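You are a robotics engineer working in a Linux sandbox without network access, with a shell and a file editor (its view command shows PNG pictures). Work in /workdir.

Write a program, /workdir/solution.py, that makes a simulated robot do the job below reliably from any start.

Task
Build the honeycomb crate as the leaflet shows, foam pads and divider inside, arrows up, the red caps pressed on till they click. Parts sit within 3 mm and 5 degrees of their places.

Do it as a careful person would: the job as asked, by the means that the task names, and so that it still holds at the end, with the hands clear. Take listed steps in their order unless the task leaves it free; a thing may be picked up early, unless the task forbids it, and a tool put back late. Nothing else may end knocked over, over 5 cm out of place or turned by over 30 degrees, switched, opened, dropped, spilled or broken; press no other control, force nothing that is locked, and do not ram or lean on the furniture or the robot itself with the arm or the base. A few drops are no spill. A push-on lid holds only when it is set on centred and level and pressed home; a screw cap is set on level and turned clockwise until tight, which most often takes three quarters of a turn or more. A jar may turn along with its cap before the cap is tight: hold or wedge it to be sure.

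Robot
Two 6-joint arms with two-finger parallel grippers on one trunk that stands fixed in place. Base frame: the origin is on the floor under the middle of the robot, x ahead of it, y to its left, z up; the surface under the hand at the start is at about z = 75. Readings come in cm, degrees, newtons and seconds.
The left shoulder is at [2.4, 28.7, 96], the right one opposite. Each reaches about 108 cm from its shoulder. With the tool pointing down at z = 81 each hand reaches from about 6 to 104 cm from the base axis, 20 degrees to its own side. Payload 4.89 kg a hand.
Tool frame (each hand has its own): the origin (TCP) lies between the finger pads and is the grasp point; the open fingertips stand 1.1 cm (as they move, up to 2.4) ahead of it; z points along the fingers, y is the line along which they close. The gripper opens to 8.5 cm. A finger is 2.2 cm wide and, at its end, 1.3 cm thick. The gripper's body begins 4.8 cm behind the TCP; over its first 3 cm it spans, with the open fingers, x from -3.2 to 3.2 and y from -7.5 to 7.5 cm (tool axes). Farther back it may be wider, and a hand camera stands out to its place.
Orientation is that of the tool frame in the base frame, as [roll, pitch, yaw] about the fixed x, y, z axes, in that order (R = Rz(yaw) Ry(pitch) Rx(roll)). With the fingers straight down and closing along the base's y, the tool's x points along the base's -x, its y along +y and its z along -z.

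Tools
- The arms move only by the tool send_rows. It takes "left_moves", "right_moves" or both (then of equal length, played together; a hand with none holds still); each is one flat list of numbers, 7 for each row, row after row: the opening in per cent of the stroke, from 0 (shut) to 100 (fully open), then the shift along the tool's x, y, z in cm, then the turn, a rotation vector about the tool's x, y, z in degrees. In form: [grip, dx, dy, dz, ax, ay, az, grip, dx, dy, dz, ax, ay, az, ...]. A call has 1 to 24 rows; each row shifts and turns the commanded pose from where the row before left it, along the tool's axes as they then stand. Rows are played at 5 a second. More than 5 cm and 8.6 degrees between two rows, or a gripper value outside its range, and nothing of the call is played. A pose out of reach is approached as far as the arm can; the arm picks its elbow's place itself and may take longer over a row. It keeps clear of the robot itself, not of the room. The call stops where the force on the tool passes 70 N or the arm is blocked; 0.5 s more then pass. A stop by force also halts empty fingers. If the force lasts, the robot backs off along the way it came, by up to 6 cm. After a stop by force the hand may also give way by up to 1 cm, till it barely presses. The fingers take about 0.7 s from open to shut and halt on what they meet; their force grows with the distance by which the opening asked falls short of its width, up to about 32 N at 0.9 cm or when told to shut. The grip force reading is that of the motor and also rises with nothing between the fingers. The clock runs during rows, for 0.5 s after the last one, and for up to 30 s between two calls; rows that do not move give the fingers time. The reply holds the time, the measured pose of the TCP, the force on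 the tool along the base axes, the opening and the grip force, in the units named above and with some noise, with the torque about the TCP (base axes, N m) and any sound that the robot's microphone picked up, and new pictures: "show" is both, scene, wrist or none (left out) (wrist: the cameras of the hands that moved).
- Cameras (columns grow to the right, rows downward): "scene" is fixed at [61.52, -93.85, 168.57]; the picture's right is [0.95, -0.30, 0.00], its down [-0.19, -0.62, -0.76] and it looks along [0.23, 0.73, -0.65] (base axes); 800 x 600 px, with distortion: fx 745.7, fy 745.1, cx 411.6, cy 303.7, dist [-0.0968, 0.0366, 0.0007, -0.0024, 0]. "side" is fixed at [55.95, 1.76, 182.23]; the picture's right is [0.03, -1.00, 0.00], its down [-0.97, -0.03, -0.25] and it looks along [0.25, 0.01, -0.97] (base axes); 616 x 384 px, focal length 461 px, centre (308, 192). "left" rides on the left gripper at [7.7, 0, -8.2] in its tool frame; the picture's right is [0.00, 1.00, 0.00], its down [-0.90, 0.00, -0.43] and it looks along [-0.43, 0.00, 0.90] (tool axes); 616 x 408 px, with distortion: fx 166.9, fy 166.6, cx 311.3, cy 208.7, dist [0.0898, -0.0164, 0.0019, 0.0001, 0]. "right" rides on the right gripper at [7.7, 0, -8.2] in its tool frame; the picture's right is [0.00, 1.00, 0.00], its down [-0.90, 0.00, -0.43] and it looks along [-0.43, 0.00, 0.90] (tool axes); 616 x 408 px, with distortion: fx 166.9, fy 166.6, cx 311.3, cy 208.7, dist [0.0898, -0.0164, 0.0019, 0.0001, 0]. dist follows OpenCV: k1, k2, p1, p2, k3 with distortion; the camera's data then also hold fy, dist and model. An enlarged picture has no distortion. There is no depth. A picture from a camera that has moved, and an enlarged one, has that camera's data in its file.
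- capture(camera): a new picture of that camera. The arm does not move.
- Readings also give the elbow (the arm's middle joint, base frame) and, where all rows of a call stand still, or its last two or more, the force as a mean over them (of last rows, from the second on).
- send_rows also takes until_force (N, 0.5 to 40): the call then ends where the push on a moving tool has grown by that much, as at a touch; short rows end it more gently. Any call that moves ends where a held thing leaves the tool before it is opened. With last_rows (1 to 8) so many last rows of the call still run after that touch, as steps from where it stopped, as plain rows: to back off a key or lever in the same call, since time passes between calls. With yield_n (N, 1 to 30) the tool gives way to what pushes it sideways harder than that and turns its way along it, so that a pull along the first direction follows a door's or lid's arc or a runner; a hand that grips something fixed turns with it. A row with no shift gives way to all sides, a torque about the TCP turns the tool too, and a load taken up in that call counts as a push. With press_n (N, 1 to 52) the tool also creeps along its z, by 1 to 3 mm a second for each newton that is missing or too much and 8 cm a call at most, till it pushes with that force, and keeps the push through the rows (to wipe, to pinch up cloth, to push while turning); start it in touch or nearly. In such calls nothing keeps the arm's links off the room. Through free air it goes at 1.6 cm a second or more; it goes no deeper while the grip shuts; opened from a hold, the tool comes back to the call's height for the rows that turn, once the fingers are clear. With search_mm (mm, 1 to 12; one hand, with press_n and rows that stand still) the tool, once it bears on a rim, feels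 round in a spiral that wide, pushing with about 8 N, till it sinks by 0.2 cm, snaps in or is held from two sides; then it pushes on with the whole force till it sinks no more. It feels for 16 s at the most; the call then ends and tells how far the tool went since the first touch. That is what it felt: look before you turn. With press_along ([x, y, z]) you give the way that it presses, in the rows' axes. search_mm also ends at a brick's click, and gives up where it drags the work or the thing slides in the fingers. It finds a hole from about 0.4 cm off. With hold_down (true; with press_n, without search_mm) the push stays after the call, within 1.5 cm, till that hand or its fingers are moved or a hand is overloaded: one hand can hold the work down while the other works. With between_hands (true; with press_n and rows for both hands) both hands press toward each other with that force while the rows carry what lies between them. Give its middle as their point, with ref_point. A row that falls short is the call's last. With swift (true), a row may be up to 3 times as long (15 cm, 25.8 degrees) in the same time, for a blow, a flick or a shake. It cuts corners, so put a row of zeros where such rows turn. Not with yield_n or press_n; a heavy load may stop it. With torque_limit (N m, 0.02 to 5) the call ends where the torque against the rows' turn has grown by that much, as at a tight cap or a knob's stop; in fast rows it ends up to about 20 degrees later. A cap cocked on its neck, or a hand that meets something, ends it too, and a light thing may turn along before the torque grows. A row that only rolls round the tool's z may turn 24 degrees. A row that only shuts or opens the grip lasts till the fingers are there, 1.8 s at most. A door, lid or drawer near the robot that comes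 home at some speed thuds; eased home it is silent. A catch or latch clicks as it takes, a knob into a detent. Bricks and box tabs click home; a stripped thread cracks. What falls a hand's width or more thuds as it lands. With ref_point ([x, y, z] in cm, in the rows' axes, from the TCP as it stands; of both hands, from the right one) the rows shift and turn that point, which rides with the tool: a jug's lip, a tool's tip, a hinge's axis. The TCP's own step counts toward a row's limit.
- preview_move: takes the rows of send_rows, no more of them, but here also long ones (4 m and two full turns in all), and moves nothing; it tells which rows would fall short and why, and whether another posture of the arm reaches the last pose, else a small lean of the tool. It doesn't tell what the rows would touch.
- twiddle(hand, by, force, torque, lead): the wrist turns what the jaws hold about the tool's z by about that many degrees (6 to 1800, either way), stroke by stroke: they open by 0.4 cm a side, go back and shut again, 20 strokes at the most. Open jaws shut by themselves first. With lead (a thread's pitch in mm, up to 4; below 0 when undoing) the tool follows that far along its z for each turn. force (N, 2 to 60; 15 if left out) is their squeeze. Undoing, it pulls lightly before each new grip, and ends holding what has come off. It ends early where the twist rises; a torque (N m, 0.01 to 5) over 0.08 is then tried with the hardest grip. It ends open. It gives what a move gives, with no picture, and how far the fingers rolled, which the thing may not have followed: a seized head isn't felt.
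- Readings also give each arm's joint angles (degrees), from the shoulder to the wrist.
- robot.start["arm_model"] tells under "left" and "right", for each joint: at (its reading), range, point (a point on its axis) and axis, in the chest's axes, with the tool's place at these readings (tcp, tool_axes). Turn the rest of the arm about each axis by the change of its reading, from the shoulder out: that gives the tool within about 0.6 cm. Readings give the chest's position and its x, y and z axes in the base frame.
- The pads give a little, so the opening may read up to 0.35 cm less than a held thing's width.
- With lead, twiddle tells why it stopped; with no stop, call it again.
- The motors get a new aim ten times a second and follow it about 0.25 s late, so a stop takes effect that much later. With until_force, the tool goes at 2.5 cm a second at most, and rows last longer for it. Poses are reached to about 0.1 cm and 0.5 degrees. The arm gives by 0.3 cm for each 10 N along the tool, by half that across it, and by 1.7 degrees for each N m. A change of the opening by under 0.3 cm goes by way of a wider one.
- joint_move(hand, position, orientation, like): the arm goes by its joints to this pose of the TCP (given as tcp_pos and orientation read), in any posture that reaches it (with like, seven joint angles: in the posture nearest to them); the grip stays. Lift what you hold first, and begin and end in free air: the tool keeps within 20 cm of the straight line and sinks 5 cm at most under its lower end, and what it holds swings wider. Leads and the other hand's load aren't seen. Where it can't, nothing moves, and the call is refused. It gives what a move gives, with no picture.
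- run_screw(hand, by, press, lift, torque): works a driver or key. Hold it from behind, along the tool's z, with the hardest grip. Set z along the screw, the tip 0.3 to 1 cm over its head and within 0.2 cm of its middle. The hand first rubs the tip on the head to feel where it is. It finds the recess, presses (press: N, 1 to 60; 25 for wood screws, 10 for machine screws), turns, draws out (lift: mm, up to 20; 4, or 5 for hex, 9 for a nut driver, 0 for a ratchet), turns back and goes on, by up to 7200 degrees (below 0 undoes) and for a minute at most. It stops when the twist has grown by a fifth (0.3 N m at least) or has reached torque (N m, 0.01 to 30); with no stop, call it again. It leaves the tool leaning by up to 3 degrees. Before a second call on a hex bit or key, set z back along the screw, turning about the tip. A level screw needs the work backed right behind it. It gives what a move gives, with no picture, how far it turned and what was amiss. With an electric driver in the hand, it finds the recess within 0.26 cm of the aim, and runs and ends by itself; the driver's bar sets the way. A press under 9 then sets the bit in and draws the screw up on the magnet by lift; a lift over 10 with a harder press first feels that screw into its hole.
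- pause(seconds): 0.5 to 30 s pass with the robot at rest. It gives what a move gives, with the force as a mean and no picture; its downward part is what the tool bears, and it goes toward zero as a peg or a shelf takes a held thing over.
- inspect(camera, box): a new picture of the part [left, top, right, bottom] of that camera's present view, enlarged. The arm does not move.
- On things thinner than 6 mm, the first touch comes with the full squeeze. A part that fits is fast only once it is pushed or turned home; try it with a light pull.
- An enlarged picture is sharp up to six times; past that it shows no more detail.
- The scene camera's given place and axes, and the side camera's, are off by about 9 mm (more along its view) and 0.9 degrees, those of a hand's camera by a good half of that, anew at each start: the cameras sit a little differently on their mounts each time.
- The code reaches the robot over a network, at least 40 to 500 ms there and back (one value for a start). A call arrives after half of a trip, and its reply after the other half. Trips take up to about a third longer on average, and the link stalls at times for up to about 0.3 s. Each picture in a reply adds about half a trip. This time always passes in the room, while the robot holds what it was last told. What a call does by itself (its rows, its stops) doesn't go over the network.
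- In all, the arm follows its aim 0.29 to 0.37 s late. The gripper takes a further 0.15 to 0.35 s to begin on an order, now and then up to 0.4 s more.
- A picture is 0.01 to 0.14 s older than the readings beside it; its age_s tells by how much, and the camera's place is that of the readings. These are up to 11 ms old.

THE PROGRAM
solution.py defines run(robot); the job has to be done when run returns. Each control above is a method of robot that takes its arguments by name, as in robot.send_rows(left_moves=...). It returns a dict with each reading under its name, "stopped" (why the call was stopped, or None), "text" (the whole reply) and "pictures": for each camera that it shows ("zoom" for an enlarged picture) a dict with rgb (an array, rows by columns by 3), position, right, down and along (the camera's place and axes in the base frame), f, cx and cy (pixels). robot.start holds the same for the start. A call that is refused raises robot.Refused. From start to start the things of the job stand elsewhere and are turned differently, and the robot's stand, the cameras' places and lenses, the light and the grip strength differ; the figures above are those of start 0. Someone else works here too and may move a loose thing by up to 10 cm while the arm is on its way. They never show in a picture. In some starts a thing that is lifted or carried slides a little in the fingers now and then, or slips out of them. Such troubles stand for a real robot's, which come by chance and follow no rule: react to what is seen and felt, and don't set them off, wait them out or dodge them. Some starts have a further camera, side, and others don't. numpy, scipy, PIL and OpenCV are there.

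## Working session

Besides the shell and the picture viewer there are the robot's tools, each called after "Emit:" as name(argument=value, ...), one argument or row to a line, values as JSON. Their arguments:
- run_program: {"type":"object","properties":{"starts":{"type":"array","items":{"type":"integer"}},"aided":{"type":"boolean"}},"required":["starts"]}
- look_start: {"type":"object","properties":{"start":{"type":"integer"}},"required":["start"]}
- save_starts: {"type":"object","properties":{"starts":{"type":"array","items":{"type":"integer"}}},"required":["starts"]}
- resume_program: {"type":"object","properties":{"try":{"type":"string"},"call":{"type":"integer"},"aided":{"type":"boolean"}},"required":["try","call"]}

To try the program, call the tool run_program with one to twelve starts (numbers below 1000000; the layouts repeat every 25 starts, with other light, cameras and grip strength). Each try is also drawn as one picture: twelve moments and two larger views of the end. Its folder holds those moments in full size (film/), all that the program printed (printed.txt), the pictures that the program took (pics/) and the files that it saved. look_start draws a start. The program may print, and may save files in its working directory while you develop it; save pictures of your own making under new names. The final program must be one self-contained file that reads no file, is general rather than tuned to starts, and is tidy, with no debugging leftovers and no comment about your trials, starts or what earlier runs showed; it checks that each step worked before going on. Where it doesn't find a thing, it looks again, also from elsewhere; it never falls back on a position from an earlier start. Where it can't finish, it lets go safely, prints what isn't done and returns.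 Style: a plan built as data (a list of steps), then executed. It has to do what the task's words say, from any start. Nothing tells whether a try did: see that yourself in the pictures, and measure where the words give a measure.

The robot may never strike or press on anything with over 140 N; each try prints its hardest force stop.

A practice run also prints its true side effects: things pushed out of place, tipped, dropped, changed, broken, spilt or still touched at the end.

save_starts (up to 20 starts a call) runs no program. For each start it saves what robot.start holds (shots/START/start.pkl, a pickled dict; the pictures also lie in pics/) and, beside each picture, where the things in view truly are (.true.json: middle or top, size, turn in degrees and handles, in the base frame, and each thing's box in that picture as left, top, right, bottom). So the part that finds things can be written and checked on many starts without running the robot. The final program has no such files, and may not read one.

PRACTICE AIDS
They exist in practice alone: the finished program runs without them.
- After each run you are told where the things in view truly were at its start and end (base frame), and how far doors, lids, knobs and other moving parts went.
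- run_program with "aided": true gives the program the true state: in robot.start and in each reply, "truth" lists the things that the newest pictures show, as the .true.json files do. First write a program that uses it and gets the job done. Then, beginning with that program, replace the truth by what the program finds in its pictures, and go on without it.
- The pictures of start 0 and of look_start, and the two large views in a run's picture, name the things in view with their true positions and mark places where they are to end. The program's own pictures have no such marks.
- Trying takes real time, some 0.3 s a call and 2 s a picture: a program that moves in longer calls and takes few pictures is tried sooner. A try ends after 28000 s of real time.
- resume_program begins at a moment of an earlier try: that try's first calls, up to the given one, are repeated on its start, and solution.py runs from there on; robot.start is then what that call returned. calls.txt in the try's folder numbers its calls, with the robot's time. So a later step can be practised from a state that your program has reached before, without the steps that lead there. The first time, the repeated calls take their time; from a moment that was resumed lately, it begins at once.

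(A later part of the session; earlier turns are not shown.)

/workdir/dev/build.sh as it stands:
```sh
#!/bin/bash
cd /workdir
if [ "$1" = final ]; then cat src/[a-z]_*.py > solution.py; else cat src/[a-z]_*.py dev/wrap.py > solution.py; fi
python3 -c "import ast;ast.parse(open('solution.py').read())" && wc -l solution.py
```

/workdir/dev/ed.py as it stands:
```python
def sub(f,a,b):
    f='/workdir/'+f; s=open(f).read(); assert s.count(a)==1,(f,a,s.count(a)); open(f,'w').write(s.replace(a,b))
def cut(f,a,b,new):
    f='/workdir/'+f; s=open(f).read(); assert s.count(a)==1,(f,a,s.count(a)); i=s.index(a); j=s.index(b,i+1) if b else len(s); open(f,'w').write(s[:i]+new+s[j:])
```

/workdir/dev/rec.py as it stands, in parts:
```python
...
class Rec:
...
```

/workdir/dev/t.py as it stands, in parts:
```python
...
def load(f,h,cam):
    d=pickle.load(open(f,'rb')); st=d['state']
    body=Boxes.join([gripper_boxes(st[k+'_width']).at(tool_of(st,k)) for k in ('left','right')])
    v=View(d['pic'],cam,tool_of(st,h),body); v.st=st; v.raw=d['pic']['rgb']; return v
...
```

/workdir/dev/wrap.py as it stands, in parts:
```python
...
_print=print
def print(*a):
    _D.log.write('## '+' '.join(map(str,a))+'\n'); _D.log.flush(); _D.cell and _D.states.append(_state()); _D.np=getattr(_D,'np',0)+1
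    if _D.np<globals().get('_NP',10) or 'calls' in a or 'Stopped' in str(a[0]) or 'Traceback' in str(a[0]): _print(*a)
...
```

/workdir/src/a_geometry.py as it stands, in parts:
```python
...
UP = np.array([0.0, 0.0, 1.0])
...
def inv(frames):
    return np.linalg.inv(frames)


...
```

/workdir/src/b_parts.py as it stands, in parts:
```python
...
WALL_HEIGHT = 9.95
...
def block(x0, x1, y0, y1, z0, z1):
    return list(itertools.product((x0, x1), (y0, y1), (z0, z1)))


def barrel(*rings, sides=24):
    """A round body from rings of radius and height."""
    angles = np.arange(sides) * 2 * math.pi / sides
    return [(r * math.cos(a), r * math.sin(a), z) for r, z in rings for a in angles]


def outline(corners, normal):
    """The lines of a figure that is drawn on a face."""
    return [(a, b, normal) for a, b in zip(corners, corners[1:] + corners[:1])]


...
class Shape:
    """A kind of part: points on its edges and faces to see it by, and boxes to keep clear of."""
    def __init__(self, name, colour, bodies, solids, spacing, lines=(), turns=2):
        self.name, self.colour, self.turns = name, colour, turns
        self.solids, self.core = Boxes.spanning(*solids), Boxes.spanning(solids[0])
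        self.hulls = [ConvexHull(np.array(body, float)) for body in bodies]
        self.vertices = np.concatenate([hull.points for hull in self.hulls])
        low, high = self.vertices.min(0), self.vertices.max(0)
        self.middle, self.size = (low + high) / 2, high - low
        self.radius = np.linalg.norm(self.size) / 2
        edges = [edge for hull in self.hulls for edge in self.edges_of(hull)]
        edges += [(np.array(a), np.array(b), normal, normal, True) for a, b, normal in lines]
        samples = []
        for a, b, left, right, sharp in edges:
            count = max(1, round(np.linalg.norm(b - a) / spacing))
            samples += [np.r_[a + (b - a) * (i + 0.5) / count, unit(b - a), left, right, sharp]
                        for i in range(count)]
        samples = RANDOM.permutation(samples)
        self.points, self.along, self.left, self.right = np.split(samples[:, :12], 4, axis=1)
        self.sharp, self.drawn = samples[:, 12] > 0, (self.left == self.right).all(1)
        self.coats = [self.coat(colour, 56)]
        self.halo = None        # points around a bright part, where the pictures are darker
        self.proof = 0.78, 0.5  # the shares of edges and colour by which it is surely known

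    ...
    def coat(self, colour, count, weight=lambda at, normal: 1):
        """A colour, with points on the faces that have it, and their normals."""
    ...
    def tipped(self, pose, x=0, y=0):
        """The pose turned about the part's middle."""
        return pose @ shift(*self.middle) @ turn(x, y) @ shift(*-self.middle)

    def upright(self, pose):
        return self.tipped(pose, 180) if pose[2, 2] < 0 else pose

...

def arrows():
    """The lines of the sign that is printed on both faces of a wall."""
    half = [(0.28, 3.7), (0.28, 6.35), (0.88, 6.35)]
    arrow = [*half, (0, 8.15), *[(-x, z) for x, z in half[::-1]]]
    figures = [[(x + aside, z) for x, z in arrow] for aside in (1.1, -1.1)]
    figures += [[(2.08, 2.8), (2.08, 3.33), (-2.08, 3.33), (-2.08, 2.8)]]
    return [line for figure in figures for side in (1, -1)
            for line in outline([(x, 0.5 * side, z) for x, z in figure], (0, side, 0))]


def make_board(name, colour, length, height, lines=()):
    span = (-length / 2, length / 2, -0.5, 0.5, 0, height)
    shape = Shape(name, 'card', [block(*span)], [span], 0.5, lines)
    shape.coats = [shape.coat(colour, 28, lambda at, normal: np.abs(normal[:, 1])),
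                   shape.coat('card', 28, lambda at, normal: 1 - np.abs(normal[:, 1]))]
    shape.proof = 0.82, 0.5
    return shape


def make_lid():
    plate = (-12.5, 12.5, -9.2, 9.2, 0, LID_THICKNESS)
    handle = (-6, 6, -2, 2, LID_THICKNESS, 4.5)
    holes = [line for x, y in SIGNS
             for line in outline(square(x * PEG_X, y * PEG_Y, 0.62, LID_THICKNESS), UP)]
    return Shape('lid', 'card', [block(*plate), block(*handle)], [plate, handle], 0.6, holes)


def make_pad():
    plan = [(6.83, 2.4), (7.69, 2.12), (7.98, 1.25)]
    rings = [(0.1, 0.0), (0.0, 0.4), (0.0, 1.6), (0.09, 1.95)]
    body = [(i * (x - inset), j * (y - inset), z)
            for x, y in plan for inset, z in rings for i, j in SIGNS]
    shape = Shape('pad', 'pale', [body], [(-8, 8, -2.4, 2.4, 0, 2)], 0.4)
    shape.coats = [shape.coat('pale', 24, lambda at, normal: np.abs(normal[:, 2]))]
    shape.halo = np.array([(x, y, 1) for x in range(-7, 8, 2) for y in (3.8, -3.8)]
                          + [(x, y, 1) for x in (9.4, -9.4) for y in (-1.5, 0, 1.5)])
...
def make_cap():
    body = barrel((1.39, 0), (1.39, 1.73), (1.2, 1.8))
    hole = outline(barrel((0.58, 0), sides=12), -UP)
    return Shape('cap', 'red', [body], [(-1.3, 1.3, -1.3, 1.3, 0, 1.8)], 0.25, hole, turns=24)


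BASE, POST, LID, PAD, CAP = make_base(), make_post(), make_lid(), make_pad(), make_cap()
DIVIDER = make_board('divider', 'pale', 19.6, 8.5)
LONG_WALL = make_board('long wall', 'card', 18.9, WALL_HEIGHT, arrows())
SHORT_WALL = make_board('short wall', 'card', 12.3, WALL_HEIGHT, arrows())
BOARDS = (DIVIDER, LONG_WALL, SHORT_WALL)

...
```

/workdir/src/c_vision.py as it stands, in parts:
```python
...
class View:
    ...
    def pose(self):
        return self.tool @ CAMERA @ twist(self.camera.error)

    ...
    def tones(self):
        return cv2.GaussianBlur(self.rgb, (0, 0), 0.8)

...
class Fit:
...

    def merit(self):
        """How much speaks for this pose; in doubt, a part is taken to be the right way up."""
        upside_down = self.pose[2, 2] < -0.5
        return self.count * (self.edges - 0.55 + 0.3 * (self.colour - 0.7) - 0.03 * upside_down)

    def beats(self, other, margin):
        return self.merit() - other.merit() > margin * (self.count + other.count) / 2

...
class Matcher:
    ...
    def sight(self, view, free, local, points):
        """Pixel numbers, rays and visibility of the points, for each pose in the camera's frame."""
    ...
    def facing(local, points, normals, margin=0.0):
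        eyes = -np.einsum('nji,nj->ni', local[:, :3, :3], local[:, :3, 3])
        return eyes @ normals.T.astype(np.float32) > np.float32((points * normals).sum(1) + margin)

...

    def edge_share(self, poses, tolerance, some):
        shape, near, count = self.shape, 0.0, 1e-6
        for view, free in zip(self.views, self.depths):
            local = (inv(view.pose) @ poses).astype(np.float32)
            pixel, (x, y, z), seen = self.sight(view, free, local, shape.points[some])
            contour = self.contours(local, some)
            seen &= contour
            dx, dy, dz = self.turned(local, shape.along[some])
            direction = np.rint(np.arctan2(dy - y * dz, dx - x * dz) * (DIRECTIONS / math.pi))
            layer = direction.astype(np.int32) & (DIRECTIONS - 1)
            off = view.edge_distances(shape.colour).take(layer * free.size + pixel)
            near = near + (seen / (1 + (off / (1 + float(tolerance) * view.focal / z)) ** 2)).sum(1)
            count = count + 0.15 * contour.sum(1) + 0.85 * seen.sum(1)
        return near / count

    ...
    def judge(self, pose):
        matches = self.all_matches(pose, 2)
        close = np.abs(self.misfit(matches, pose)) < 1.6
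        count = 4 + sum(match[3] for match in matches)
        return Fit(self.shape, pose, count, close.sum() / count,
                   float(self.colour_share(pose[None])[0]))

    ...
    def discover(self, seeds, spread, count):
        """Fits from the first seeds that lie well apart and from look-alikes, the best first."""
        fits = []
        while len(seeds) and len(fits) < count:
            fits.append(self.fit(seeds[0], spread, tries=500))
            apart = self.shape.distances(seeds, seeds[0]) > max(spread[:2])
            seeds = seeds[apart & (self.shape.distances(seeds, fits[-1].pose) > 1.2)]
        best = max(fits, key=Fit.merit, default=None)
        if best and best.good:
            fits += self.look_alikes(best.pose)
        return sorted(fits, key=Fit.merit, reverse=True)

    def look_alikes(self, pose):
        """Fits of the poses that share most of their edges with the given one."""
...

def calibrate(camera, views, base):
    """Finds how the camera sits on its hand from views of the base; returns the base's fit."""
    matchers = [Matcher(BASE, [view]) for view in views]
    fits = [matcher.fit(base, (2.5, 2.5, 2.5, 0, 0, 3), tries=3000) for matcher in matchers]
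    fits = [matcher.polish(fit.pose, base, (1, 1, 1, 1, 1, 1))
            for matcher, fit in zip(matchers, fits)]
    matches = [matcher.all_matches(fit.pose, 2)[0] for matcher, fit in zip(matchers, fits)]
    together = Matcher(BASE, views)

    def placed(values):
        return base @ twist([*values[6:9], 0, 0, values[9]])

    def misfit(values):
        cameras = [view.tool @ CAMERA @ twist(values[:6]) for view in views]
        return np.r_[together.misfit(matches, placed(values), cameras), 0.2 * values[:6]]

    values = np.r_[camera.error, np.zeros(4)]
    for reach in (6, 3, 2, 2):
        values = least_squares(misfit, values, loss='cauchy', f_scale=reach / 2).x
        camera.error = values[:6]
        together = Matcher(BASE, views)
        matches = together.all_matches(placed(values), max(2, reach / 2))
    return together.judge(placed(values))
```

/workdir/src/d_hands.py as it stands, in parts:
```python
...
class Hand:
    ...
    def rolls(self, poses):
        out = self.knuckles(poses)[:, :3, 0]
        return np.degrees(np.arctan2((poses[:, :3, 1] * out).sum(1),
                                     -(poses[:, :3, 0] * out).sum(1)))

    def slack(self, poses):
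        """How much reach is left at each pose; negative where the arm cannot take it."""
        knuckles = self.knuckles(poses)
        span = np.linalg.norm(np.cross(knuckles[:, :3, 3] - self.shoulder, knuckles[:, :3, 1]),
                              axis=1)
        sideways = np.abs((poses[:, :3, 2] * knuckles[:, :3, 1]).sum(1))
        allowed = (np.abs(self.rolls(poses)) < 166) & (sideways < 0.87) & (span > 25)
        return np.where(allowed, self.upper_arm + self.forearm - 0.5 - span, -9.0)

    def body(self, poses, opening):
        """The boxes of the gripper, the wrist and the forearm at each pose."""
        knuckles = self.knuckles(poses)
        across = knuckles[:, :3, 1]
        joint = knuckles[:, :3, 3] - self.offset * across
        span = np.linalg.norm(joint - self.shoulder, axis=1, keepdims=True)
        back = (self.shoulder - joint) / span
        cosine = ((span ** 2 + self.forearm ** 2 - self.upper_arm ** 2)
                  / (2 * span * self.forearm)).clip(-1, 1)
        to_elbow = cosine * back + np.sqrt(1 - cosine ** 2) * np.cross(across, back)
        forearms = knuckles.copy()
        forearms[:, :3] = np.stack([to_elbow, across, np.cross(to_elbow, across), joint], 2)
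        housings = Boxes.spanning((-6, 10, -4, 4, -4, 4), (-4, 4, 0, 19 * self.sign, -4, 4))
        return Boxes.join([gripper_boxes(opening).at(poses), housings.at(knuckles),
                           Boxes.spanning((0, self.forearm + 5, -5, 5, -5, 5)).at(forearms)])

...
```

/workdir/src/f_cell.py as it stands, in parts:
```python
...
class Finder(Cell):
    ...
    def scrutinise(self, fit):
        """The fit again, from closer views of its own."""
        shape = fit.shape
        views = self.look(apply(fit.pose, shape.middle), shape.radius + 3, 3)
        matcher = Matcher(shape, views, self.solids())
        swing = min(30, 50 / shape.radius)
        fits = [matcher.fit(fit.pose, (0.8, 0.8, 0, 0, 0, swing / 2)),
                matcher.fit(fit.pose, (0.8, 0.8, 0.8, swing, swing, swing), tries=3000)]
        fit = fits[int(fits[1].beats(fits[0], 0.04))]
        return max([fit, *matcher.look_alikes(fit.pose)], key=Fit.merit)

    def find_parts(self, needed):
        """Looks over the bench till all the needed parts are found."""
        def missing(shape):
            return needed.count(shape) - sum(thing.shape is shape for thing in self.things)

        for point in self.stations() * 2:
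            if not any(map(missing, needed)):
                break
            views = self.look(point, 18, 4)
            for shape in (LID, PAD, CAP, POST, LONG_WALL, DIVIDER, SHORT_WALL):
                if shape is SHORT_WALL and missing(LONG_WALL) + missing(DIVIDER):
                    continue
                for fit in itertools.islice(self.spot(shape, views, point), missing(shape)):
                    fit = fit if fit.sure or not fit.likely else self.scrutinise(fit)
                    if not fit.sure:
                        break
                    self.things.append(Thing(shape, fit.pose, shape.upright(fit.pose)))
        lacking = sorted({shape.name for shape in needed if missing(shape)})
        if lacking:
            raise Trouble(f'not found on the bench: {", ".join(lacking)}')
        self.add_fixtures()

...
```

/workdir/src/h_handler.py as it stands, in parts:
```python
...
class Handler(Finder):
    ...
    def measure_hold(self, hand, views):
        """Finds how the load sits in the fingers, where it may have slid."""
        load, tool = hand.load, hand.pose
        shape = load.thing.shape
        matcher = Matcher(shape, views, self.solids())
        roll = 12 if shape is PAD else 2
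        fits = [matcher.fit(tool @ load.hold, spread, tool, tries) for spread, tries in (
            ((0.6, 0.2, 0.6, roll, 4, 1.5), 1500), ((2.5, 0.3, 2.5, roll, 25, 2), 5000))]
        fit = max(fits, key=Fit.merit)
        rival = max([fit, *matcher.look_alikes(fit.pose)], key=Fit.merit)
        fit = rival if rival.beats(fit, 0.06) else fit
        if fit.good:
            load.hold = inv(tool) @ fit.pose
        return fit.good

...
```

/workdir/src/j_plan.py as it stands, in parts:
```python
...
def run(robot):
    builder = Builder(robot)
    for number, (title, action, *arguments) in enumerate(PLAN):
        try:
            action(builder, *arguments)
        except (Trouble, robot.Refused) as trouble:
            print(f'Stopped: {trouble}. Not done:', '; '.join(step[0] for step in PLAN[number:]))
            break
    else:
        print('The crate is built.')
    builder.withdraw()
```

View /workdir/runs/024_start8/film.png

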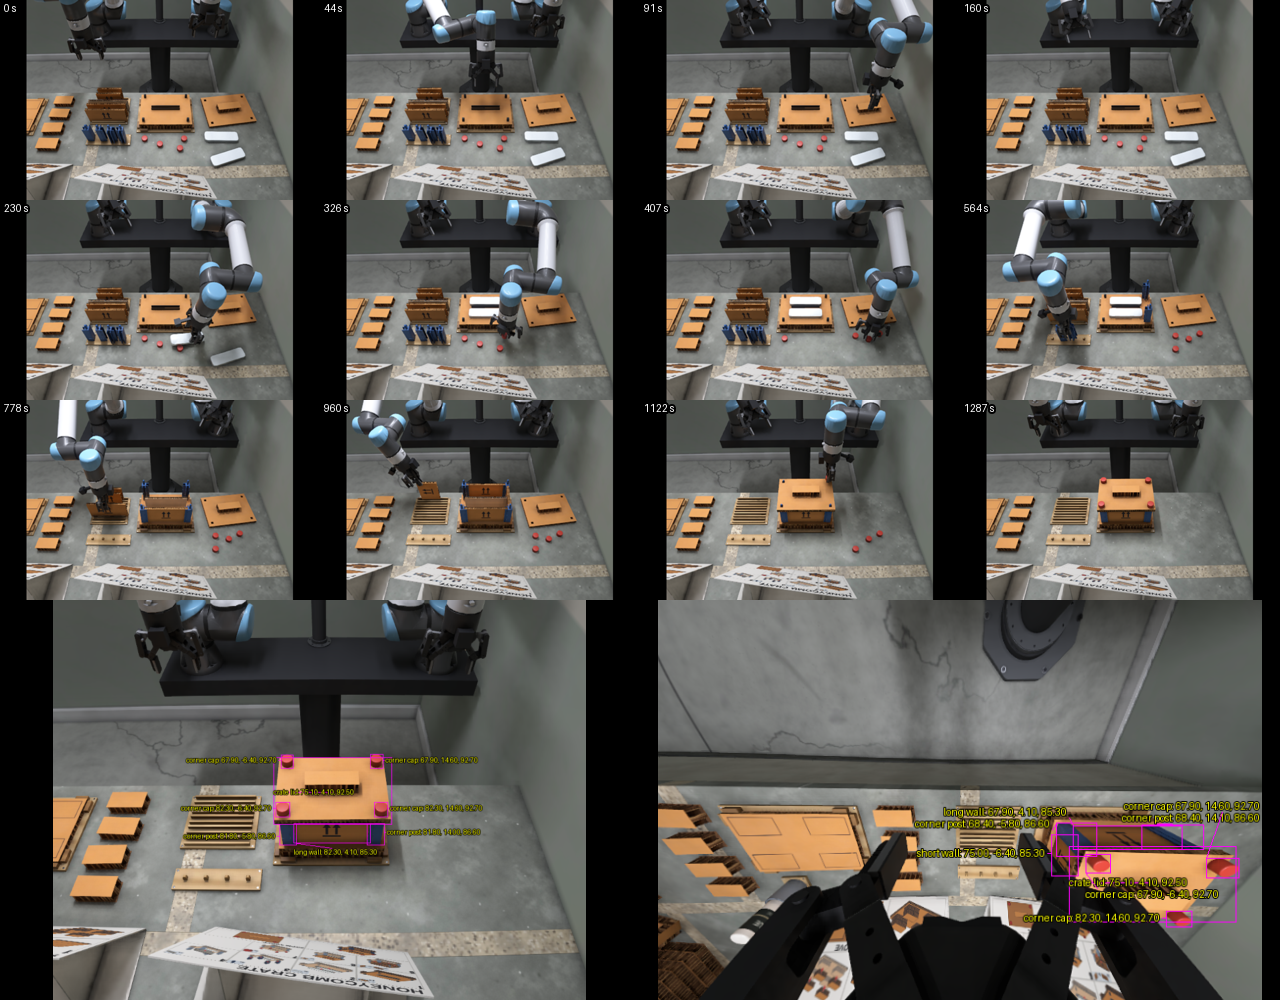

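```bash
cd /workdir; python3 - <<'E'
exec(open('dev/ed.py').read())
B='src/b_parts.py'; C='src/c_vision.py'; D='src/d_hands.py'; F='src/f_cell.py'; H='src/h_handler.py'
sub(B,"""        self.proof = 0.78, 0.5""","""        self.marks = None       # dark and light points, and their normals, that tell up from down
        self.proof = 0.78, 0.5""")
cut(B,"def arrows():","def make_lid():",'''def make_board(name, colour, length, height, lines=()):
    span = (-length / 2, length / 2, -0.5, 0.5, 0, height)
    shape = Shape(name, 'card', [block(*span)], [span], 0.5, lines)
    shape.coats = [shape.coat(colour, 28, lambda at, normal: np.abs(normal[:, 1])),
                   shape.coat('card', 28, lambda at, normal: 1 - np.abs(normal[:, 1]))]
    shape.proof = 0.82, 0.5
    return shape


def make_wall(name, length):
    """A board with two arrows over a bar printed on both faces."""
    half = [(0.28, 3.7), (0.28, 6.35), (0.88, 6.35)]
    arrow = [*half, (0, 8.15), *[(-x, z) for x, z in half[::-1]]]
    figures = [[(x + aside, z) for x, z in arrow] for aside in (1.1, -1.1)]
    figures += [[(2.08, 2.8), (2.08, 3.33), (-2.08, 3.33), (-2.08, 2.8)]]
    lines = [line for figure in figures for side in (1, -1)
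             for line in outline([(x, 0.5 * side, z) for x, z in figure], (0, side, 0))]
    shape = make_board(name, 'card', length, WALL_HEIGHT, lines)
    ink = np.array([(x, y, z) for y in (0.5, -0.5) for x, z in
                    ((1.1, 7.45), (-1.1, 7.45), (0, 3.06), (1.85, 3.06), (-1.85, 3.06))])
    shape.marks = ink, ink * (1, 1, -1) + WALL_HEIGHT * UP, ink * (0, 2, 0)
    return shape


''')
sub(B,"""    return Shape('cap', 'red', [body], [(-1.3, 1.3, -1.3, 1.3, 0, 1.8)], 0.25, hole, turns=24)
""","""    shape = Shape('cap', 'red', [body], [(-1.3, 1.3, -1.3, 1.3, 0, 1.8)], 0.25, hole, turns=24)
    ring = np.array(barrel((1, 0), sides=6))
    shape.marks = 0.25 * ring, ring, np.tile(-UP, (6, 1))
    return shape
""")
sub(B,"""LONG_WALL = make_board('long wall', 'card', 18.9, WALL_HEIGHT, arrows())
SHORT_WALL = make_board('short wall', 'card', 12.3, WALL_HEIGHT, arrows())
""","""LONG_WALL, SHORT_WALL = make_wall('long wall', 18.9), make_wall('short wall', 12.3)
""")
cut(C,"    def merit(self):","    def beats",'''    def merit(self):
        return self.count * (self.edges - 0.55 + 0.3 * (self.colour - 0.7))

''')
sub(C,"""    def edge_share(self""",'''    def contrast(self, pose):
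        """How much darker the shape's marks are, at this pose, than the points beside them."""
        dark, light, normals = self.shape.marks
        ratios = []
        for view, free in zip(self.views, self.depths):
            local = (inv(view.pose) @ pose)[None].astype(np.float32)
            (a, _, seen), (b, _, also) = (self.sight(view, free, local, at) for at in (dark, light))
            seen &= also & self.facing(local, dark, normals, 0.25 * np.linalg.norm(local[0, :3, 3]))
            red = view.tones[..., 0] + 0.02
            ratios += list(np.log(red.take(b[seen]) / red.take(a[seen])))
        return sum(ratios) / (len(ratios) + 2)

    def right_way(self, fit, doubt=0.0):
        """The fit, turned over if the marks speak for that; in doubt a part stands upright."""
        if self.shape.marks is None:
            return fit
        other = self.shape.tipped(fit.pose, 180)
        evidence = self.contrast(other) - self.contrast(fit.pose) - 0.2 * fit.pose[2, 2]
        return self.judge(other) if evidence > doubt else fit

    def edge_share(self''')
sub(C,"""        return sorted(fits, key=Fit.merit, reverse=True)
""","""        return sorted(map(self.right_way, fits), key=Fit.merit, reverse=True)
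""")
cut(C,"        fits = []\n        if shape in (PAD, *BOARDS):","\n\ndef calibrate","""        return [self.fit(pose, (5, 0.2, 0, 0, 0, 2), pose, 500)] if shape in (PAD, *BOARDS) else []
""")
sub(F,"""        return max([fit, *matcher.look_alikes(fit.pose)], key=Fit.merit)
""","""        return matcher.right_way(max([fit, *matcher.look_alikes(fit.pose)], key=Fit.merit))
""")
sub(F,"""                    fit = fit if fit.sure or not fit.likely else self.scrutinise(fit)
""","""                    if fit.likely and (not fit.sure or fit.pose[2, 2] < 0):
                        fit = self.scrutinise(fit)
""")
cut(H,"        roll = 12 if shape is PAD else 2","        if fit.good:\n            load.hold","""        swing = {PAD: (12, 4, 1.5), CAP: (0, 0, 0)}.get(shape, (2, 4, 1.5))
        fit = matcher.fit(tool @ load.hold, (0.6, 0.2, 0.6, *swing), tool)
        slid = matcher.fit(tool @ load.hold, (2.5, 0.3, 2.5, swing[0], 25, 2), tool, 5000)
        fit = slid if slid.beats(fit, 0.08 * (shape is CAP)) else fit
        rival = max([fit, *matcher.look_alikes(fit.pose)], key=Fit.merit)
        fit = rival if rival.beats(fit, 0.06) else fit
        fit = fit if shape is CAP else matcher.right_way(fit, 0.3)
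""")
cut(D,"        allowed = (np.abs(self.rolls","    def body(","""        return np.min([self.upper_arm + self.forearm - 0.5 - span, span - 25,
                       0.3 * (169 - np.abs(self.rolls(poses))), 20 * (0.87 - sideways)], axis=0)

""")
E
grep -n "slack" src/*.py; cat > /tmp/a.py <<'E'
exec(open('/workdir/dev/rec.py').read())
for run in ['024_start12','024_start8','022_start3','022_start1']:
    R=Rec(run); seen=set(); out=[]
    for k,f in enumerate(R.r['fits']):
        if ('wall' in f['shape'] or f['shape']=='cap') and f['edges']>.75 and abs(f['result'][2,2])>.9 and (tuple(f['views']),round(f['result'][0,3]),round(f['result'][1,3]/3)) not in seen:
            seen.add((tuple(f['views']),round(f['result'][0,3]),round(f['result'][1,3]/3)))
            m,f=R.m(k); p=m.shape.upright(f['result']); 
            out.append((f['shape'][-3:],m.contrast(m.shape.tipped(p,180))-m.contrast(p),k))
    for s in ('all','cap'): print(run,s,np.round(sorted(e for n,e,k in out if n==s),2))
E
dev/build.sh; python3 /tmp/a.py
```

```text
src/d_hands.py:96:    def slack(self, poses):
src/f_cell.py:26:        return np.where(self.hand.slack(poses) > -0.4, gaps, -99.0)
src/f_cell.py:31:        return self.gaps(poses).min() if self.hand.slack(poses).min() > -0.4 else -99.0
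src/f_cell.py:41:        lack = (0.8 - self.hand.slack(poses)).clip(0, 8)
src/f_cell.py:179:        poses = poses[np.min([*room, hand.slack(poses)], axis=0) > 2.5]
src/g_choice.py:32:        slack = np.minimum(hand.slack(tools), hand.slack(shift(z=rise) @ tools))
src/g_choice.py:35:        self.costs = (0.02 * tilt + 0.15 * (5 - slack).clip(0) + 0.01 * (winding - 110).clip(0)
src/g_choice.py:37:        self.checked = (slack < 0.3) | (tools[:, 2, 3] - 29 * tools[:, 2, 2] < cell.bench + 4)
2169 solution.py
024_start12 all [-1.53 -1.44 -1.42 -1.24 -1.19 -1.02 -0.95 -0.86 -0.7  -0.55 -0.55 -0.49 -0.4  -0.34 -0.25  0.    0.    0.    0.    0.    0.    0.    0.  ]
024_start12 cap [-0.14 -0.12 -0.06 -0.05 -0.04 -0.03 -0.03 -0.02 -0.02 -0.01 -0.01  0.    0.    0.    0.01  0.01  0.02]
024_start8 all [-1.49 -1.44 -1.28 -1.16 -1.02 -0.89 -0.87 -0.74 -0.67 -0.64 -0.63 -0.59 -0.52 -0.48  0.    0.    0.    0.    0.    0.    0.    0.    0.    0.  ]
024_start8 cap [-0.25 -0.14 -0.12 -0.07 -0.05 -0.05 -0.05 -0.05 -0.05 -0.05 -0.04 -0.04 -0.04 -0.04 -0.03 -0.02 -0.02 -0.02 -0.01 -0.01 -0.01 -0.01  0.    0.01  0.01  0.01  0.03  0.06
  0.08  0.12  0.12  0.13]
022_start3 all [-1.83 -1.65 -1.52 -1.44 -1.43 -1.41 -1.33 -1.23 -1.16 -1.11 -1.1  -1.03 -1.   -0.99 -0.99 -0.96 -0.8  -0.65 -0.64 -0.64 -0.61 -0.55 -0.54 -0.53 -0.45 -0.31 -0.24  0.
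  0.    0.    0.    0.    0.    0.    0.    0.    0.    0.  ]
022_start3 cap [-0.17 -0.15 -0.14 -0.14 -0.13 -0.07 -0.06 -0.04 -0.04 -0.04 -0.03 -0.03 -0.02 -0.02 -0.02 -0.01 -0.01 -0.01 -0.01 -0.01 -0.    0.    0.    0.    0.    0.    0.01  0.01
  0.01  0.01  0.05  0.05  0.06]
022_start1 all [-1.62 -1.57 -1.44 -1.26 -1.07 -1.07 -1.02 -1.02 -1.02 -0.92 -0.76 -0.7  -0.68 -0.59 -0.45 -0.42 -0.3  -0.25  0.    0.    0.    0.    0.    0.    0.    0.  ]
022_start1 cap [-0.17 -0.16 -0.04 -0.04 -0.03 -0.03 -0.02 -0.02 -0.02 -0.02 -0.01 -0.01 -0.01 -0.   -0.    0.    0.03  0.08]
```

```bash
cd /workdir; python3 - <<'E'
exec(open('dev/ed.py').read())
sub('src/j_plan.py',"except (Trouble, robot.Refused) as trouble:","except Exception as trouble:")
sub('dev/wrap.py',"""def print(*a):
""","""import warnings as _wn, sys as _sys; _wn.filterwarnings('ignore',message='Gimbal')
def print(*a):
    if 'Stopped' in str(a[0]):
        a=(a[0],) if isinstance(_sys.exc_info()[1],Trouble) else (a[0],_tb.format_exc()[-900:])
""")
E
dev/build.sh; ls /tmp/p1.py && (time python3 /tmp/p1.py 0 12 2>&1 | tail -12 | cut -c1-200)
```

```text
2172 solution.py
/tmp/p1.py
0 11s pL2.5/0,0 pL3.4/6,6 stL1.5(89,34) stL2.4(89,27) stL3.7(92,40) stL4.9(95,32) pR1.5/0,0 pR3.5/20,20 pR1.0/0,0 pR0.6/0,0 dR2.4/0,0 lR2.8/10,10 lR0.8/0,0 sR3.6/5,5 sR1.4/0,0 lL1.8/0,0 cL1.3/0,0 cL1.
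12 11s pL2.2/0,0 pL4.4/8,8 stL1.6(88,36) stL2.5(89,30) stL3.7(87,42) stL5.8(94,37) pR1.5/0,0 pR3.5/20,20 pR1.0/0,0 pR0.6/0,0 dR2.4/0,0 lR2.8/10,10 lR0.8/0,0 sR3.6/5,5 sR1.4/0,0 lL1.9/0,0 cL1.3/0,0 cL1
real	0m23.024s
user	0m22.769s
sys	0m0.244s
```

Emit:
run_program(
  starts=[25,27,29,30,31,32,34,35],
  aided=true,
)

```text
start 25: the program ran to its end; ended at 1091 s after 545 calls; force stops 0; side effects: none; picture: runs/025_start25/film.png
truly, at the start (base frame, cm): corner post middle [90.5, -16.0, 82.1], turned -90.0 degrees; corner post middle [90.5, -20.0, 82.1], turned 0.0 degrees; corner post middle [89.5, -25.0, 82.1], turned 90.0 degrees; corner post middle [89.5, -31.0, 82.1], turned 180.0 degrees; short wall middle [66.4, -24.5, 80.8], turned -90.0 degrees; short wall middle [69.7, -24.5, 80.8], turned -90.0 degrees; white divider middle [73.0, -24.5, 80.0], turned -90.0 degrees; long wall middle [76.3, -24.5, 80.8], turned -90.0 degrees; long wall middle [79.6, -24.5, 80.8], turned -90.0 degrees; foam pad middle [89.0, 31.0, 76.0], turned -90.0 degrees; foam pad middle [97.9, 31.8, 76.0], turned -91.0 degrees; crate lid middle [75.2, 37.7, 77.2], turned -89.0 degrees; corner cap middle [91.2, 17.8, 75.9], turned -25.0 degrees; corner cap middle [91.8, 8.1, 75.9], turned -12.0 degrees; corner cap middle [91.0, 1.1, 75.9], turned 27.0 degrees; corner cap middle [93.0, -4.8, 75.9], turned 6.0 degrees
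truly, at the end (base frame, cm): corner post middle [81.7, 14.0, 86.6], turned 178.0 degrees; corner post middle [68.4, -5.9, 86.6], turned 0.0 degrees; corner post middle [81.8, -5.9, 86.6], turned 88.0 degrees; corner post middle [68.4, 14.0, 86.6], turned -90.0 degrees; short wall middle [75.0, -6.4, 85.3], turned 0.0 degrees; short wall middle [75.1, 14.6, 85.3], turned 0.0 degrees; white divider middle [75.1, 4.2, 84.5], turned -90.0 degrees; long wall middle [67.9, 4.1, 85.3], turned -90.0 degrees; long wall middle [82.3, 4.0, 85.3], turned -90.0 degrees; foam pad middle [78.8, 4.1, 81.3], turned -91.0 degrees; foam pad middle [71.4, 4.1, 81.3], turned -90.0 degrees; crate lid middle [75.1, 4.0, 92.5], turned -90.0 degrees; corner cap middle [67.9, 14.6, 92.7], turned -25.0 degrees; corner cap middle [67.9, -6.4, 92.7], turned -12.0 degrees; corner cap middle [82.3, 14.6, 92.7], turned 27.0 degrees; corner cap middle [82.3, -6.4, 92.7], turned 38.0 degrees
The crate is built.
calls 545 pictures 144 cpu 97 clock 1091.0 wall 826 threads 2

start 27: the program ran to its end; ended at 1625 s after 933 calls; force stops 0; side effects: none; picture: runs/025_start27/film.png
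truly, at the start (base frame, cm): corner post middle [90.5, -16.0, 82.1], turned -90.0 degrees; corner post middle [90.5, -20.0, 82.1], turned 0.0 degrees; corner post middle [89.5, -25.0, 82.1], turned 90.0 degrees; corner post middle [89.5, -31.0, 82.1], turned 180.0 degrees; short wall middle [66.4, -24.5, 80.8], turned -90.0 degrees; short wall middle [69.7, -24.5, 80.8], turned -90.0 degrees; white divider middle [73.0, -24.5, 80.0], turned -90.0 degrees; long wall middle [76.3, -24.5, 80.8], turned -90.0 degrees; long wall middle [79.6, -24.5, 80.8], turned -90.0 degrees; foam pad middle [88.8, 35.3, 76.0], turned -92.0 degrees; foam pad middle [97.1, 30.4, 76.0], turned -87.0 degrees; crate lid middle [74.6, 37.6, 77.2], turned -87.0 degrees; corner cap middle [96.3, 13.4, 75.9], turned -24.0 degrees; corner cap middle [96.1, 2.3, 75.9], turned -12.0 degrees; corner cap middle [89.5, 3.1, 75.9], turned -7.0 degrees; corner cap middle [91.1, -8.4, 75.9], turned 17.0 degrees
truly, at the end (base frame, cm): corner post middle [81.9, -5.8, 86.7], turned 90.0 degrees; corner post middle [68.6, -5.9, 86.7], turned 0.0 degrees; corner post middle [81.6, 14.4, 89.1], turned -180.0 degrees; corner post middle [68.3, 14.3, 89.1], turned -92.0 degrees; short wall middle [75.3, -6.4, 85.3], turned -180.0 degrees; short wall middle [75.0, 15.3, 85.3], turned -180.0 degrees; white divider middle [75.2, 4.0, 84.5], turned -90.0 degrees; long wall middle [67.9, 4.1, 85.3], turned -89.0 degrees; long wall middle [82.3, 4.1, 85.3], turned -89.0 degrees; foam pad middle [78.9, 4.0, 81.3], turned -90.0 degrees; foam pad middle [71.4, 4.0, 81.3], turned -90.0 degrees; crate lid middle [75.2, 3.8, 93.8], turned -90.0 degrees; corner cap middle [67.8, 14.2, 95.2], turned -27.0 degrees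; corner cap middle [68.0, -6.6, 92.9], turned -169.0 degrees; corner cap middle [82.2, 14.3, 95.2], turned -4.0 degrees; corner cap middle [95.3, 25.9, 76.4], turned -1.0 degrees
the cap slipped out of the fingers; trying again
  #524 left [82.7, 23.69, 96.89] [ 0.1  0.3 -0.9] stopped in row 15 (left hand): the held thing left the tool; the comma ['heard: thud']
the cap slipped out of the fingers; trying again
  #587 right [68.1, -6.7, 95.5] [ 0.  -0.9 -0.1] stopped in row 3 (right hand): the force on the tool changed by as muc ['heard: pop']
  #696 left [68.05, -6.78, 96.09] [-2.6 -1.6 23.6]  []
  #725 left [68.15, -6.56, 96.66] [-0.8 -0.7  0.8]  ['heard: pop']
  #751 left [68.1, -6.71, 96.07] [-1.7 -1.3 24.7]  []
  #812 left [68.01, -6.59, 96.07] [-0.6 -0.9 24.2]  []
  #899 left [68.11, -6.56, 96.64] [ 0.5 -0.6 -0.3]  ['heard: pop']
Stopped: The truth value of an array with more than one element is ambiguous. Use a.any() or a.all(). Not done: e "solution.py", line 810, in play
    self.readings = self.robot.send_rows(**moves, **guards)
                    ~~~~~~~~~~~~~~~~~~~~^^^^^^^^^^^^^^^^^^^
  File "solution.py", line 2091, in call
    if (heard and 'snap' not in str(heard)) or (out['stopped'] and 'until_force' not in kw) or np.linalg.norm(F)>20: print(f'  #{_D.n}',h,out[h+'_tcp_pos'],F,(out['stopped'] or '')[:70],heard)
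                                                                                                                     ~~~~~^^^^^^^^^^^^^^^^^^^^^^^^^^^^^^^^^^^^^^^^^^^^^^^^^^^^^^^^^^^^^^^^^^^^^^
  File "solution.py", line 2163, in print
    if _D.np<globals().get('_NP',10) or 'calls' in a or 'Stopped' in str(a[0]) or 'Traceback' in str(a[0]): _print(*a)
                                        ^^^^^^^^^^^^
ValueError: The truth value of an array with more than one element is ambiguous. Use a.any() or a.all()

calls 933 pictures 244 cpu 147 clock 1624.8 wall 1259 threads 2

start 29: the program ran to its end; ended at 1319 s after 594 calls; force stops 0; side effects: none; picture: runs/025_start29/film.png
truly, at the start (base frame, cm): corner post middle [90.5, -16.0, 82.1], turned -90.0 degrees; corner post middle [90.5, -20.0, 82.1], turned 0.0 degrees; corner post middle [89.5, -25.0, 82.1], turned 90.0 degrees; corner post middle [89.5, -31.0, 82.1], turned 180.0 degrees; short wall middle [66.4, -24.5, 80.8], turned -90.0 degrees; short wall middle [69.7, -24.5, 80.8], turned -90.0 degrees; white divider middle [73.0, -24.5, 80.0], turned -90.0 degrees; long wall middle [76.3, -24.5, 80.8], turned -90.0 degrees; long wall middle [79.6, -24.5, 80.8], turned -90.0 degrees; foam pad middle [89.7, 31.7, 76.0], turned -89.0 degrees; foam pad middle [97.5, 35.0, 76.0], turned -85.0 degrees; crate lid middle [75.1, 38.0, 77.2], turned -93.0 degrees; corner cap middle [96.1, 3.9, 75.9], turned 6.0 degrees; corner cap middle [91.1, 14.7, 75.9], turned -3.0 degrees; corner cap middle [90.2, 8.5, 75.9], turned -9.0 degrees; corner cap middle [89.6, -8.5, 75.9], turned -4.0 degrees
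truly, at the end (base frame, cm): corner post middle [81.7, 13.9, 86.6], turned 180.0 degrees; corner post middle [68.4, -6.0, 86.6], turned 0.0 degrees; corner post middle [81.7, -6.0, 86.6], turned 90.0 degrees; corner post middle [68.4, 14.0, 86.6], turned -90.0 degrees; short wall middle [75.1, -6.5, 85.3], turned 180.0 degrees; short wall middle [75.1, 14.5, 85.3], turned 180.0 degrees; white divider middle [75.1, 4.1, 84.5], turned -90.0 degrees; long wall middle [67.9, 4.1, 85.3], turned -90.0 degrees; long wall middle [82.3, 4.0, 85.3], turned -90.0 degrees; foam pad middle [78.7, 3.9, 81.3], turned -90.0 degrees; foam pad middle [71.3, 4.1, 81.3], turned -90.0 degrees; crate lid middle [75.0, 3.9, 92.5], turned -90.0 degrees; corner cap middle [67.9, -6.5, 92.7], turned 6.0 degrees; corner cap middle [67.9, 14.5, 92.7], turned -3.0 degrees; corner cap middle [82.3, 14.5, 92.7], turned -9.0 degrees; corner cap middle [82.3, -6.5, 92.7], turned -3.0 degrees
  #319 left [82.39, 4.22, 92.63] [-2.1  1.4 23.7]  []
  #332 right [76.09, -24.3, 103.23] [ 0.4  0.1 -0.8] stopped in row 8 (right hand): the held thing left the tool; the comma []
the long wall slipped out of the fingers; trying again
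the lid is not where it was; trying again
  #582 right [67.88, -6.52, 97.52] [0.7 0.  0.2]  ['heard: pop']
The crate is built.
calls 594 pictures 167 cpu 129 clock 1319.3 wall 937 threads 2

start 30: the program ran to its end; ended at 1616 s after 933 calls; force stops 0; side effects: none; picture: runs/025_start30/film.png
truly, at the start (base frame, cm): corner post middle [90.5, -16.0, 82.1], turned -90.0 degrees; corner post middle [90.5, -20.0, 82.1], turned 0.0 degrees; corner post middle [89.5, -25.0, 82.1], turned 90.0 degrees; corner post middle [89.5, -31.0, 82.1], turned 180.0 degrees; short wall middle [66.4, -24.5, 80.8], turned -90.0 degrees; short wall middle [69.7, -24.5, 80.8], turned -90.0 degrees; white divider middle [73.0, -24.5, 80.0], turned -90.0 degrees; long wall middle [76.3, -24.5, 80.8], turned -90.0 degrees; long wall middle [79.6, -24.5, 80.8], turned -90.0 degrees; foam pad middle [88.9, 31.3, 76.0], turned -94.0 degrees; foam pad middle [100.7, 31.1, 76.0], turned -71.0 degrees; crate lid middle [73.5, 36.2, 77.2], turned -83.0 degrees; corner cap middle [92.2, 18.6, 75.9], turned 16.0 degrees; corner cap middle [93.2, 10.5, 75.9], turned 16.0 degrees; corner cap middle [89.7, 1.3, 75.9], turned 1.0 degrees; corner cap middle [92.7, -4.1, 75.9], turned 29.0 degrees
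truly, at the end (base frame, cm): corner post middle [81.7, -5.8, 86.6], turned 89.0 degrees; corner post middle [68.4, -5.9, 86.6], turned 0.0 degrees; corner post middle [81.7, 14.0, 86.6], turned -180.0 degrees; corner post middle [68.4, 14.0, 86.6], turned -90.0 degrees; short wall middle [75.0, -6.4, 85.3], turned 0.0 degrees; short wall middle [75.1, 14.6, 85.3], turned -180.0 degrees; white divider middle [75.1, 4.2, 84.5], turned -90.0 degrees; long wall middle [67.9, 4.1, 85.3], turned -90.0 degrees; long wall middle [82.3, 4.1, 85.3], turned -90.0 degrees; foam pad middle [78.8, 4.0, 81.3], turned -90.0 degrees; foam pad middle [71.5, 4.2, 81.3], turned -90.0 degrees; crate lid middle [75.1, 4.0, 92.5], turned -90.0 degrees; corner cap middle [67.9, 14.6, 92.7], turned 16.0 degrees; corner cap middle [82.3, 14.6, 92.7], turned 16.0 degrees; corner cap middle [70.8, 34.9, 76.4], turned -28.0 degrees; corner cap middle [67.9, -6.4, 92.7], turned 116.0 degrees
  #155 left [89.78, 36.84, 81.72] [ 0.4 -0.9  1.1] stopped in row 16 (left hand): the held thing left the tool; the comma []
the cap slipped out of the fingers; trying again
  #284 right [89.39, -14.57, 93.63] [-0.3 -0.2 -1. ] stopped in row 9 (right hand): the held thing left the tool; the comma []
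the post slipped out of the fingers; trying again
Stopped: too many attempts have failed. Not done:
calls 933 pictures 267 cpu 174 clock 1615.6 wall 1181 threads 2

start 31: the program ran to its end; ended at 1079 s after 562 calls; force stops 0; side effects: none; picture: runs/025_start31/film.png
truly, at the start (base frame, cm): corner post middle [90.5, -16.0, 82.1], turned -90.0 degrees; corner post middle [90.5, -20.0, 82.1], turned 0.0 degrees; corner post middle [89.5, -25.0, 82.1], turned 90.0 degrees; corner post middle [89.5, -31.0, 82.1], turned 180.0 degrees; short wall middle [66.4, -24.5, 80.8], turned -90.0 degrees; short wall middle [69.7, -24.5, 80.8], turned -90.0 degrees; white divider middle [73.0, -24.5, 80.0], turned -90.0 degrees; long wall middle [76.3, -24.5, 80.8], turned -90.0 degrees; long wall middle [79.6, -24.5, 80.8], turned -90.0 degrees; foam pad middle [90.6, 33.1, 76.0], turned -90.0 degrees; foam pad middle [97.0, 31.0, 76.0], turned -90.0 degrees; crate lid middle [74.3, 33.0, 77.2], turned -86.0 degrees; corner cap middle [90.1, 17.0, 75.9], turned -24.0 degrees; corner cap middle [94.0, 11.4, 75.9], turned 7.0 degrees; corner cap middle [92.6, 5.8, 75.9], turned 11.0 degrees; corner cap middle [93.5, -1.3, 75.9], turned -28.0 degrees
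truly, at the end (base frame, cm): corner post middle [81.8, 13.8, 86.6], turned -180.0 degrees; corner post middle [68.5, -6.0, 86.6], turned -1.0 degrees; corner post middle [81.8, -6.1, 86.6], turned 91.0 degrees; corner post middle [68.5, 13.9, 86.6], turned -90.0 degrees; short wall middle [75.1, -6.6, 85.3], turned 0.0 degrees; short wall middle [75.2, 14.4, 85.3], turned 0.0 degrees; white divider middle [75.2, 3.9, 84.5], turned -90.0 degrees; long wall middle [68.0, 4.0, 85.3], turned -90.0 degrees; long wall middle [82.4, 3.9, 85.3], turned -90.0 degrees; foam pad middle [78.8, 3.9, 81.3], turned 90.0 degrees; foam pad middle [71.5, 4.0, 81.3], turned -90.0 degrees; crate lid middle [75.2, 3.9, 92.5], turned -90.0 degrees; corner cap middle [68.0, 14.4, 92.7], turned -25.0 degrees; corner cap middle [82.4, 14.4, 92.7], turned 6.0 degrees; corner cap middle [82.3, -6.6, 92.7], turned -5.0 degrees; corner cap middle [67.9, -6.6, 92.7], turned -29.0 degrees
The crate is built.
calls 562 pictures 138 cpu 97 clock 1078.8 wall 785 threads 2

start 32: the program ran to its end; ended at 1580 s after 833 calls; force stops 0; side effects: none; picture: runs/025_start32/film.png
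truly, at the start (base frame, cm): corner post middle [90.5, -16.0, 82.1], turned -90.0 degrees; corner post middle [90.5, -20.0, 82.1], turned 0.0 degrees; corner post middle [89.5, -25.0, 82.1], turned 90.0 degrees; corner post middle [89.5, -31.0, 82.1], turned 180.0 degrees; short wall middle [66.4, -24.5, 80.8], turned -90.0 degrees; short wall middle [69.7, -24.5, 80.8], turned -90.0 degrees; white divider middle [73.0, -24.5, 80.0], turned -90.0 degrees; long wall middle [76.3, -24.5, 80.8], turned -90.0 degrees; long wall middle [79.6, -24.5, 80.8], turned -90.0 degrees; foam pad middle [90.1, 32.3, 76.0], turned -93.0 degrees; foam pad middle [97.0, 31.0, 76.0], turned -90.0 degrees; crate lid middle [72.6, 36.0, 77.2], turned -83.0 degrees; corner cap middle [89.5, 17.5, 75.9], turned -2.0 degrees; corner cap middle [94.8, 8.5, 75.9], turned -32.0 degrees; corner cap middle [95.7, 2.6, 75.9], turned 2.0 degrees; corner cap middle [94.4, -4.5, 75.9], turned 21.0 degrees
truly, at the end (base frame, cm): corner post middle [81.9, -6.0, 86.6], turned 90.0 degrees; corner post middle [68.7, -6.0, 86.6], turned 0.0 degrees; corner post middle [82.0, 13.9, 86.6], turned 178.0 degrees; corner post middle [68.7, 13.9, 86.6], turned -89.0 degrees; short wall middle [75.3, -6.6, 85.3], turned 0.0 degrees; short wall middle [75.3, 14.5, 85.3], turned 180.0 degrees; white divider middle [75.3, 4.0, 84.5], turned -90.0 degrees; long wall middle [68.2, 3.9, 85.3], turned -90.0 degrees; long wall middle [82.5, 3.9, 85.3], turned -90.0 degrees; foam pad middle [79.0, 3.9, 81.3], turned -90.0 degrees; foam pad middle [71.7, 4.0, 81.3], turned -89.0 degrees; crate lid middle [75.4, 3.9, 92.5], turned -90.0 degrees; corner cap middle [68.1, 14.4, 92.7], turned -3.0 degrees;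 corner cap middle [82.5, -6.6, 92.7], turned -32.0 degrees; corner cap middle [68.1, -6.6, 92.7], turned -17.0 degrees; corner cap middle [82.5, 14.4, 92.7], turned 52.0 degrees
the divider is not where it was; trying again
The crate is built.
calls 833 pictures 218 cpu 125 clock 1580.3 wall 1137 threads 2

start 34: the program ran to its end; ended at 1658 s after 751 calls; force stops 0; side effects: none; picture: runs/025_start34/film.png
truly, at the start (base frame, cm): corner post middle [90.5, -16.0, 82.1], turned -90.0 degrees; corner post middle [90.5, -20.0, 82.1], turned 0.0 degrees; corner post middle [89.5, -25.0, 82.1], turned 90.0 degrees; corner post middle [89.5, -31.0, 82.1], turned 180.0 degrees; short wall middle [66.4, -24.5, 80.8], turned -90.0 degrees; short wall middle [69.7, -24.5, 80.8], turned -90.0 degrees; white divider middle [73.0, -24.5, 80.0], turned -90.0 degrees; long wall middle [76.3, -24.5, 80.8], turned -90.0 degrees; long wall middle [79.6, -24.5, 80.8], turned -90.0 degrees; foam pad middle [87.8, 31.2, 76.0], turned -98.0 degrees; foam pad middle [96.5, 29.1, 76.0], turned -96.0 degrees; crate lid middle [73.0, 36.2, 77.2], turned -92.0 degrees; corner cap middle [92.8, 12.0, 75.9], turned 15.0 degrees; corner cap middle [90.0, 6.0, 75.9], turned -1.0 degrees; corner cap middle [95.5, 0.8, 75.9], turned 18.0 degrees; corner cap middle [96.6, -4.6, 75.9], turned 11.0 degrees
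truly, at the end (base frame, cm): corner post middle [82.3, -6.0, 86.8], turned 90.0 degrees; corner post middle [69.0, -6.0, 87.6], turned 0.0 degrees; corner post middle [82.3, 13.8, 86.8], turned -180.0 degrees; corner post middle [69.0, 13.8, 87.6], turned -90.0 degrees; short wall middle [75.6, -6.6, 85.8], turned -180.0 degrees; short wall middle [75.6, 14.4, 85.8], turned -180.0 degrees; white divider middle [79.6, -25.4, 80.0], turned 89.0 degrees; long wall middle [68.4, 3.9, 86.2], turned -90.0 degrees; long wall middle [82.8, 3.9, 85.4], turned -90.0 degrees; foam pad middle [79.0, 3.8, 81.6], turned -90.0 degrees; foam pad middle [71.6, 4.0, 82.1], turned -90.0 degrees; crate lid middle [73.0, 36.2, 77.2], turned -92.0 degrees; corner cap middle [87.2, 33.8, 75.9], turned 15.0 degrees; corner cap middle [86.9, 26.9, 75.9], turned -4.0 degrees; corner cap middle [87.1, 39.8, 75.9], turned 113.0 degrees; corner cap middle [92.9, 33.9, 75.9], turned 41.0 degrees
the cap is not where it was; trying again
  #346 left [82.39, 4.06, 92.61] [-3.4  1.1 24.5]  []
the divider cannot be set down where it is to go; trying again
the divider cannot be set down where it is to go; trying again
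the divider is not where it was; trying again
no hand can get at the pad; trying again
no hand can get at the pad; trying again
no hand can get at the pad; trying again
no hand can get at the pad; trying again
Stopped: no hand can get at the pad. Not done:
calls 751 pictures 208 cpu 152 clock 1658.2 wall 1215 threads 2

start 35: the program ran to its end; ended at 1275 s after 637 calls; force stops 0; side effects: none; picture: runs/025_start35/film.png
truly, at the start (base frame, cm): corner post middle [90.5, -16.0, 82.1], turned -90.0 degrees; corner post middle [90.5, -20.0, 82.1], turned 0.0 degrees; corner post middle [89.5, -25.0, 82.1], turned 90.0 degrees; corner post middle [89.5, -31.0, 82.1], turned 180.0 degrees; short wall middle [66.4, -24.5, 80.8], turned -90.0 degrees; short wall middle [69.7, -24.5, 80.8], turned -90.0 degrees; white divider middle [73.0, -24.5, 80.0], turned -90.0 degrees; long wall middle [76.3, -24.5, 80.8], turned -90.0 degrees; long wall middle [79.6, -24.5, 80.8], turned -90.0 degrees; foam pad middle [88.7, 28.0, 76.0], turned -87.0 degrees; foam pad middle [97.0, 36.5, 76.0], turned -100.0 degrees; crate lid middle [73.5, 38.2, 77.2], turned -88.0 degrees; corner cap middle [92.2, 13.0, 75.9], turned -3.0 degrees; corner cap middle [95.6, 7.7, 75.9], turned -4.0 degrees; corner cap middle [91.6, 0.3, 75.9], turned -12.0 degrees; corner cap middle [97.9, -1.9, 75.9], turned -5.0 degrees
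truly, at the end (base frame, cm): corner post middle [81.8, -5.9, 86.6], turned 90.0 degrees; corner post middle [68.4, -5.9, 86.6], turned 0.0 degrees; corner post middle [81.8, 14.0, 86.6], turned -180.0 degrees; corner post middle [68.5, 14.0, 86.6], turned -90.0 degrees; short wall middle [75.2, -6.4, 85.3], turned -180.0 degrees; short wall middle [75.1, 14.6, 85.3], turned -180.0 degrees; white divider middle [75.1, 4.1, 84.5], turned -90.0 degrees; long wall middle [67.9, 4.0, 85.3], turned -90.0 degrees; long wall middle [82.3, 4.1, 85.3], turned -90.0 degrees; foam pad middle [78.8, 4.0, 81.3], turned -90.0 degrees; foam pad middle [71.4, 4.0, 81.3], turned -91.0 degrees; crate lid middle [75.2, 4.0, 92.5], turned -90.0 degrees; corner cap middle [82.3, 14.6, 92.7], turned -3.0 degrees; corner cap middle [67.9, 14.6, 92.7], turned -2.0 degrees; corner cap middle [67.9, -6.5, 92.7], turned 18.0 degrees; corner cap middle [96.0, 31.3, 76.4], turned -44.0 degrees
the divider is not where it was; trying again
  #581 left [89.18, 17.69, 98.34] [-0.1  0.4 -1.7] stopped in row 14 (left hand): the held thing left the tool; the comma ['heard: thud']
the cap slipped out of the fingers; trying again
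there is no place to look from; trying again
there is no place to look from; trying again
there is no place to look from; trying again
there is no place to look from; trying again
there is no place to look from; trying again
there is no place to look from; trying again
Stopped: there is no place to look from. Not done:
calls 637 pictures 182 cpu 129 clock 1274.7 wall 940 threads 2
```

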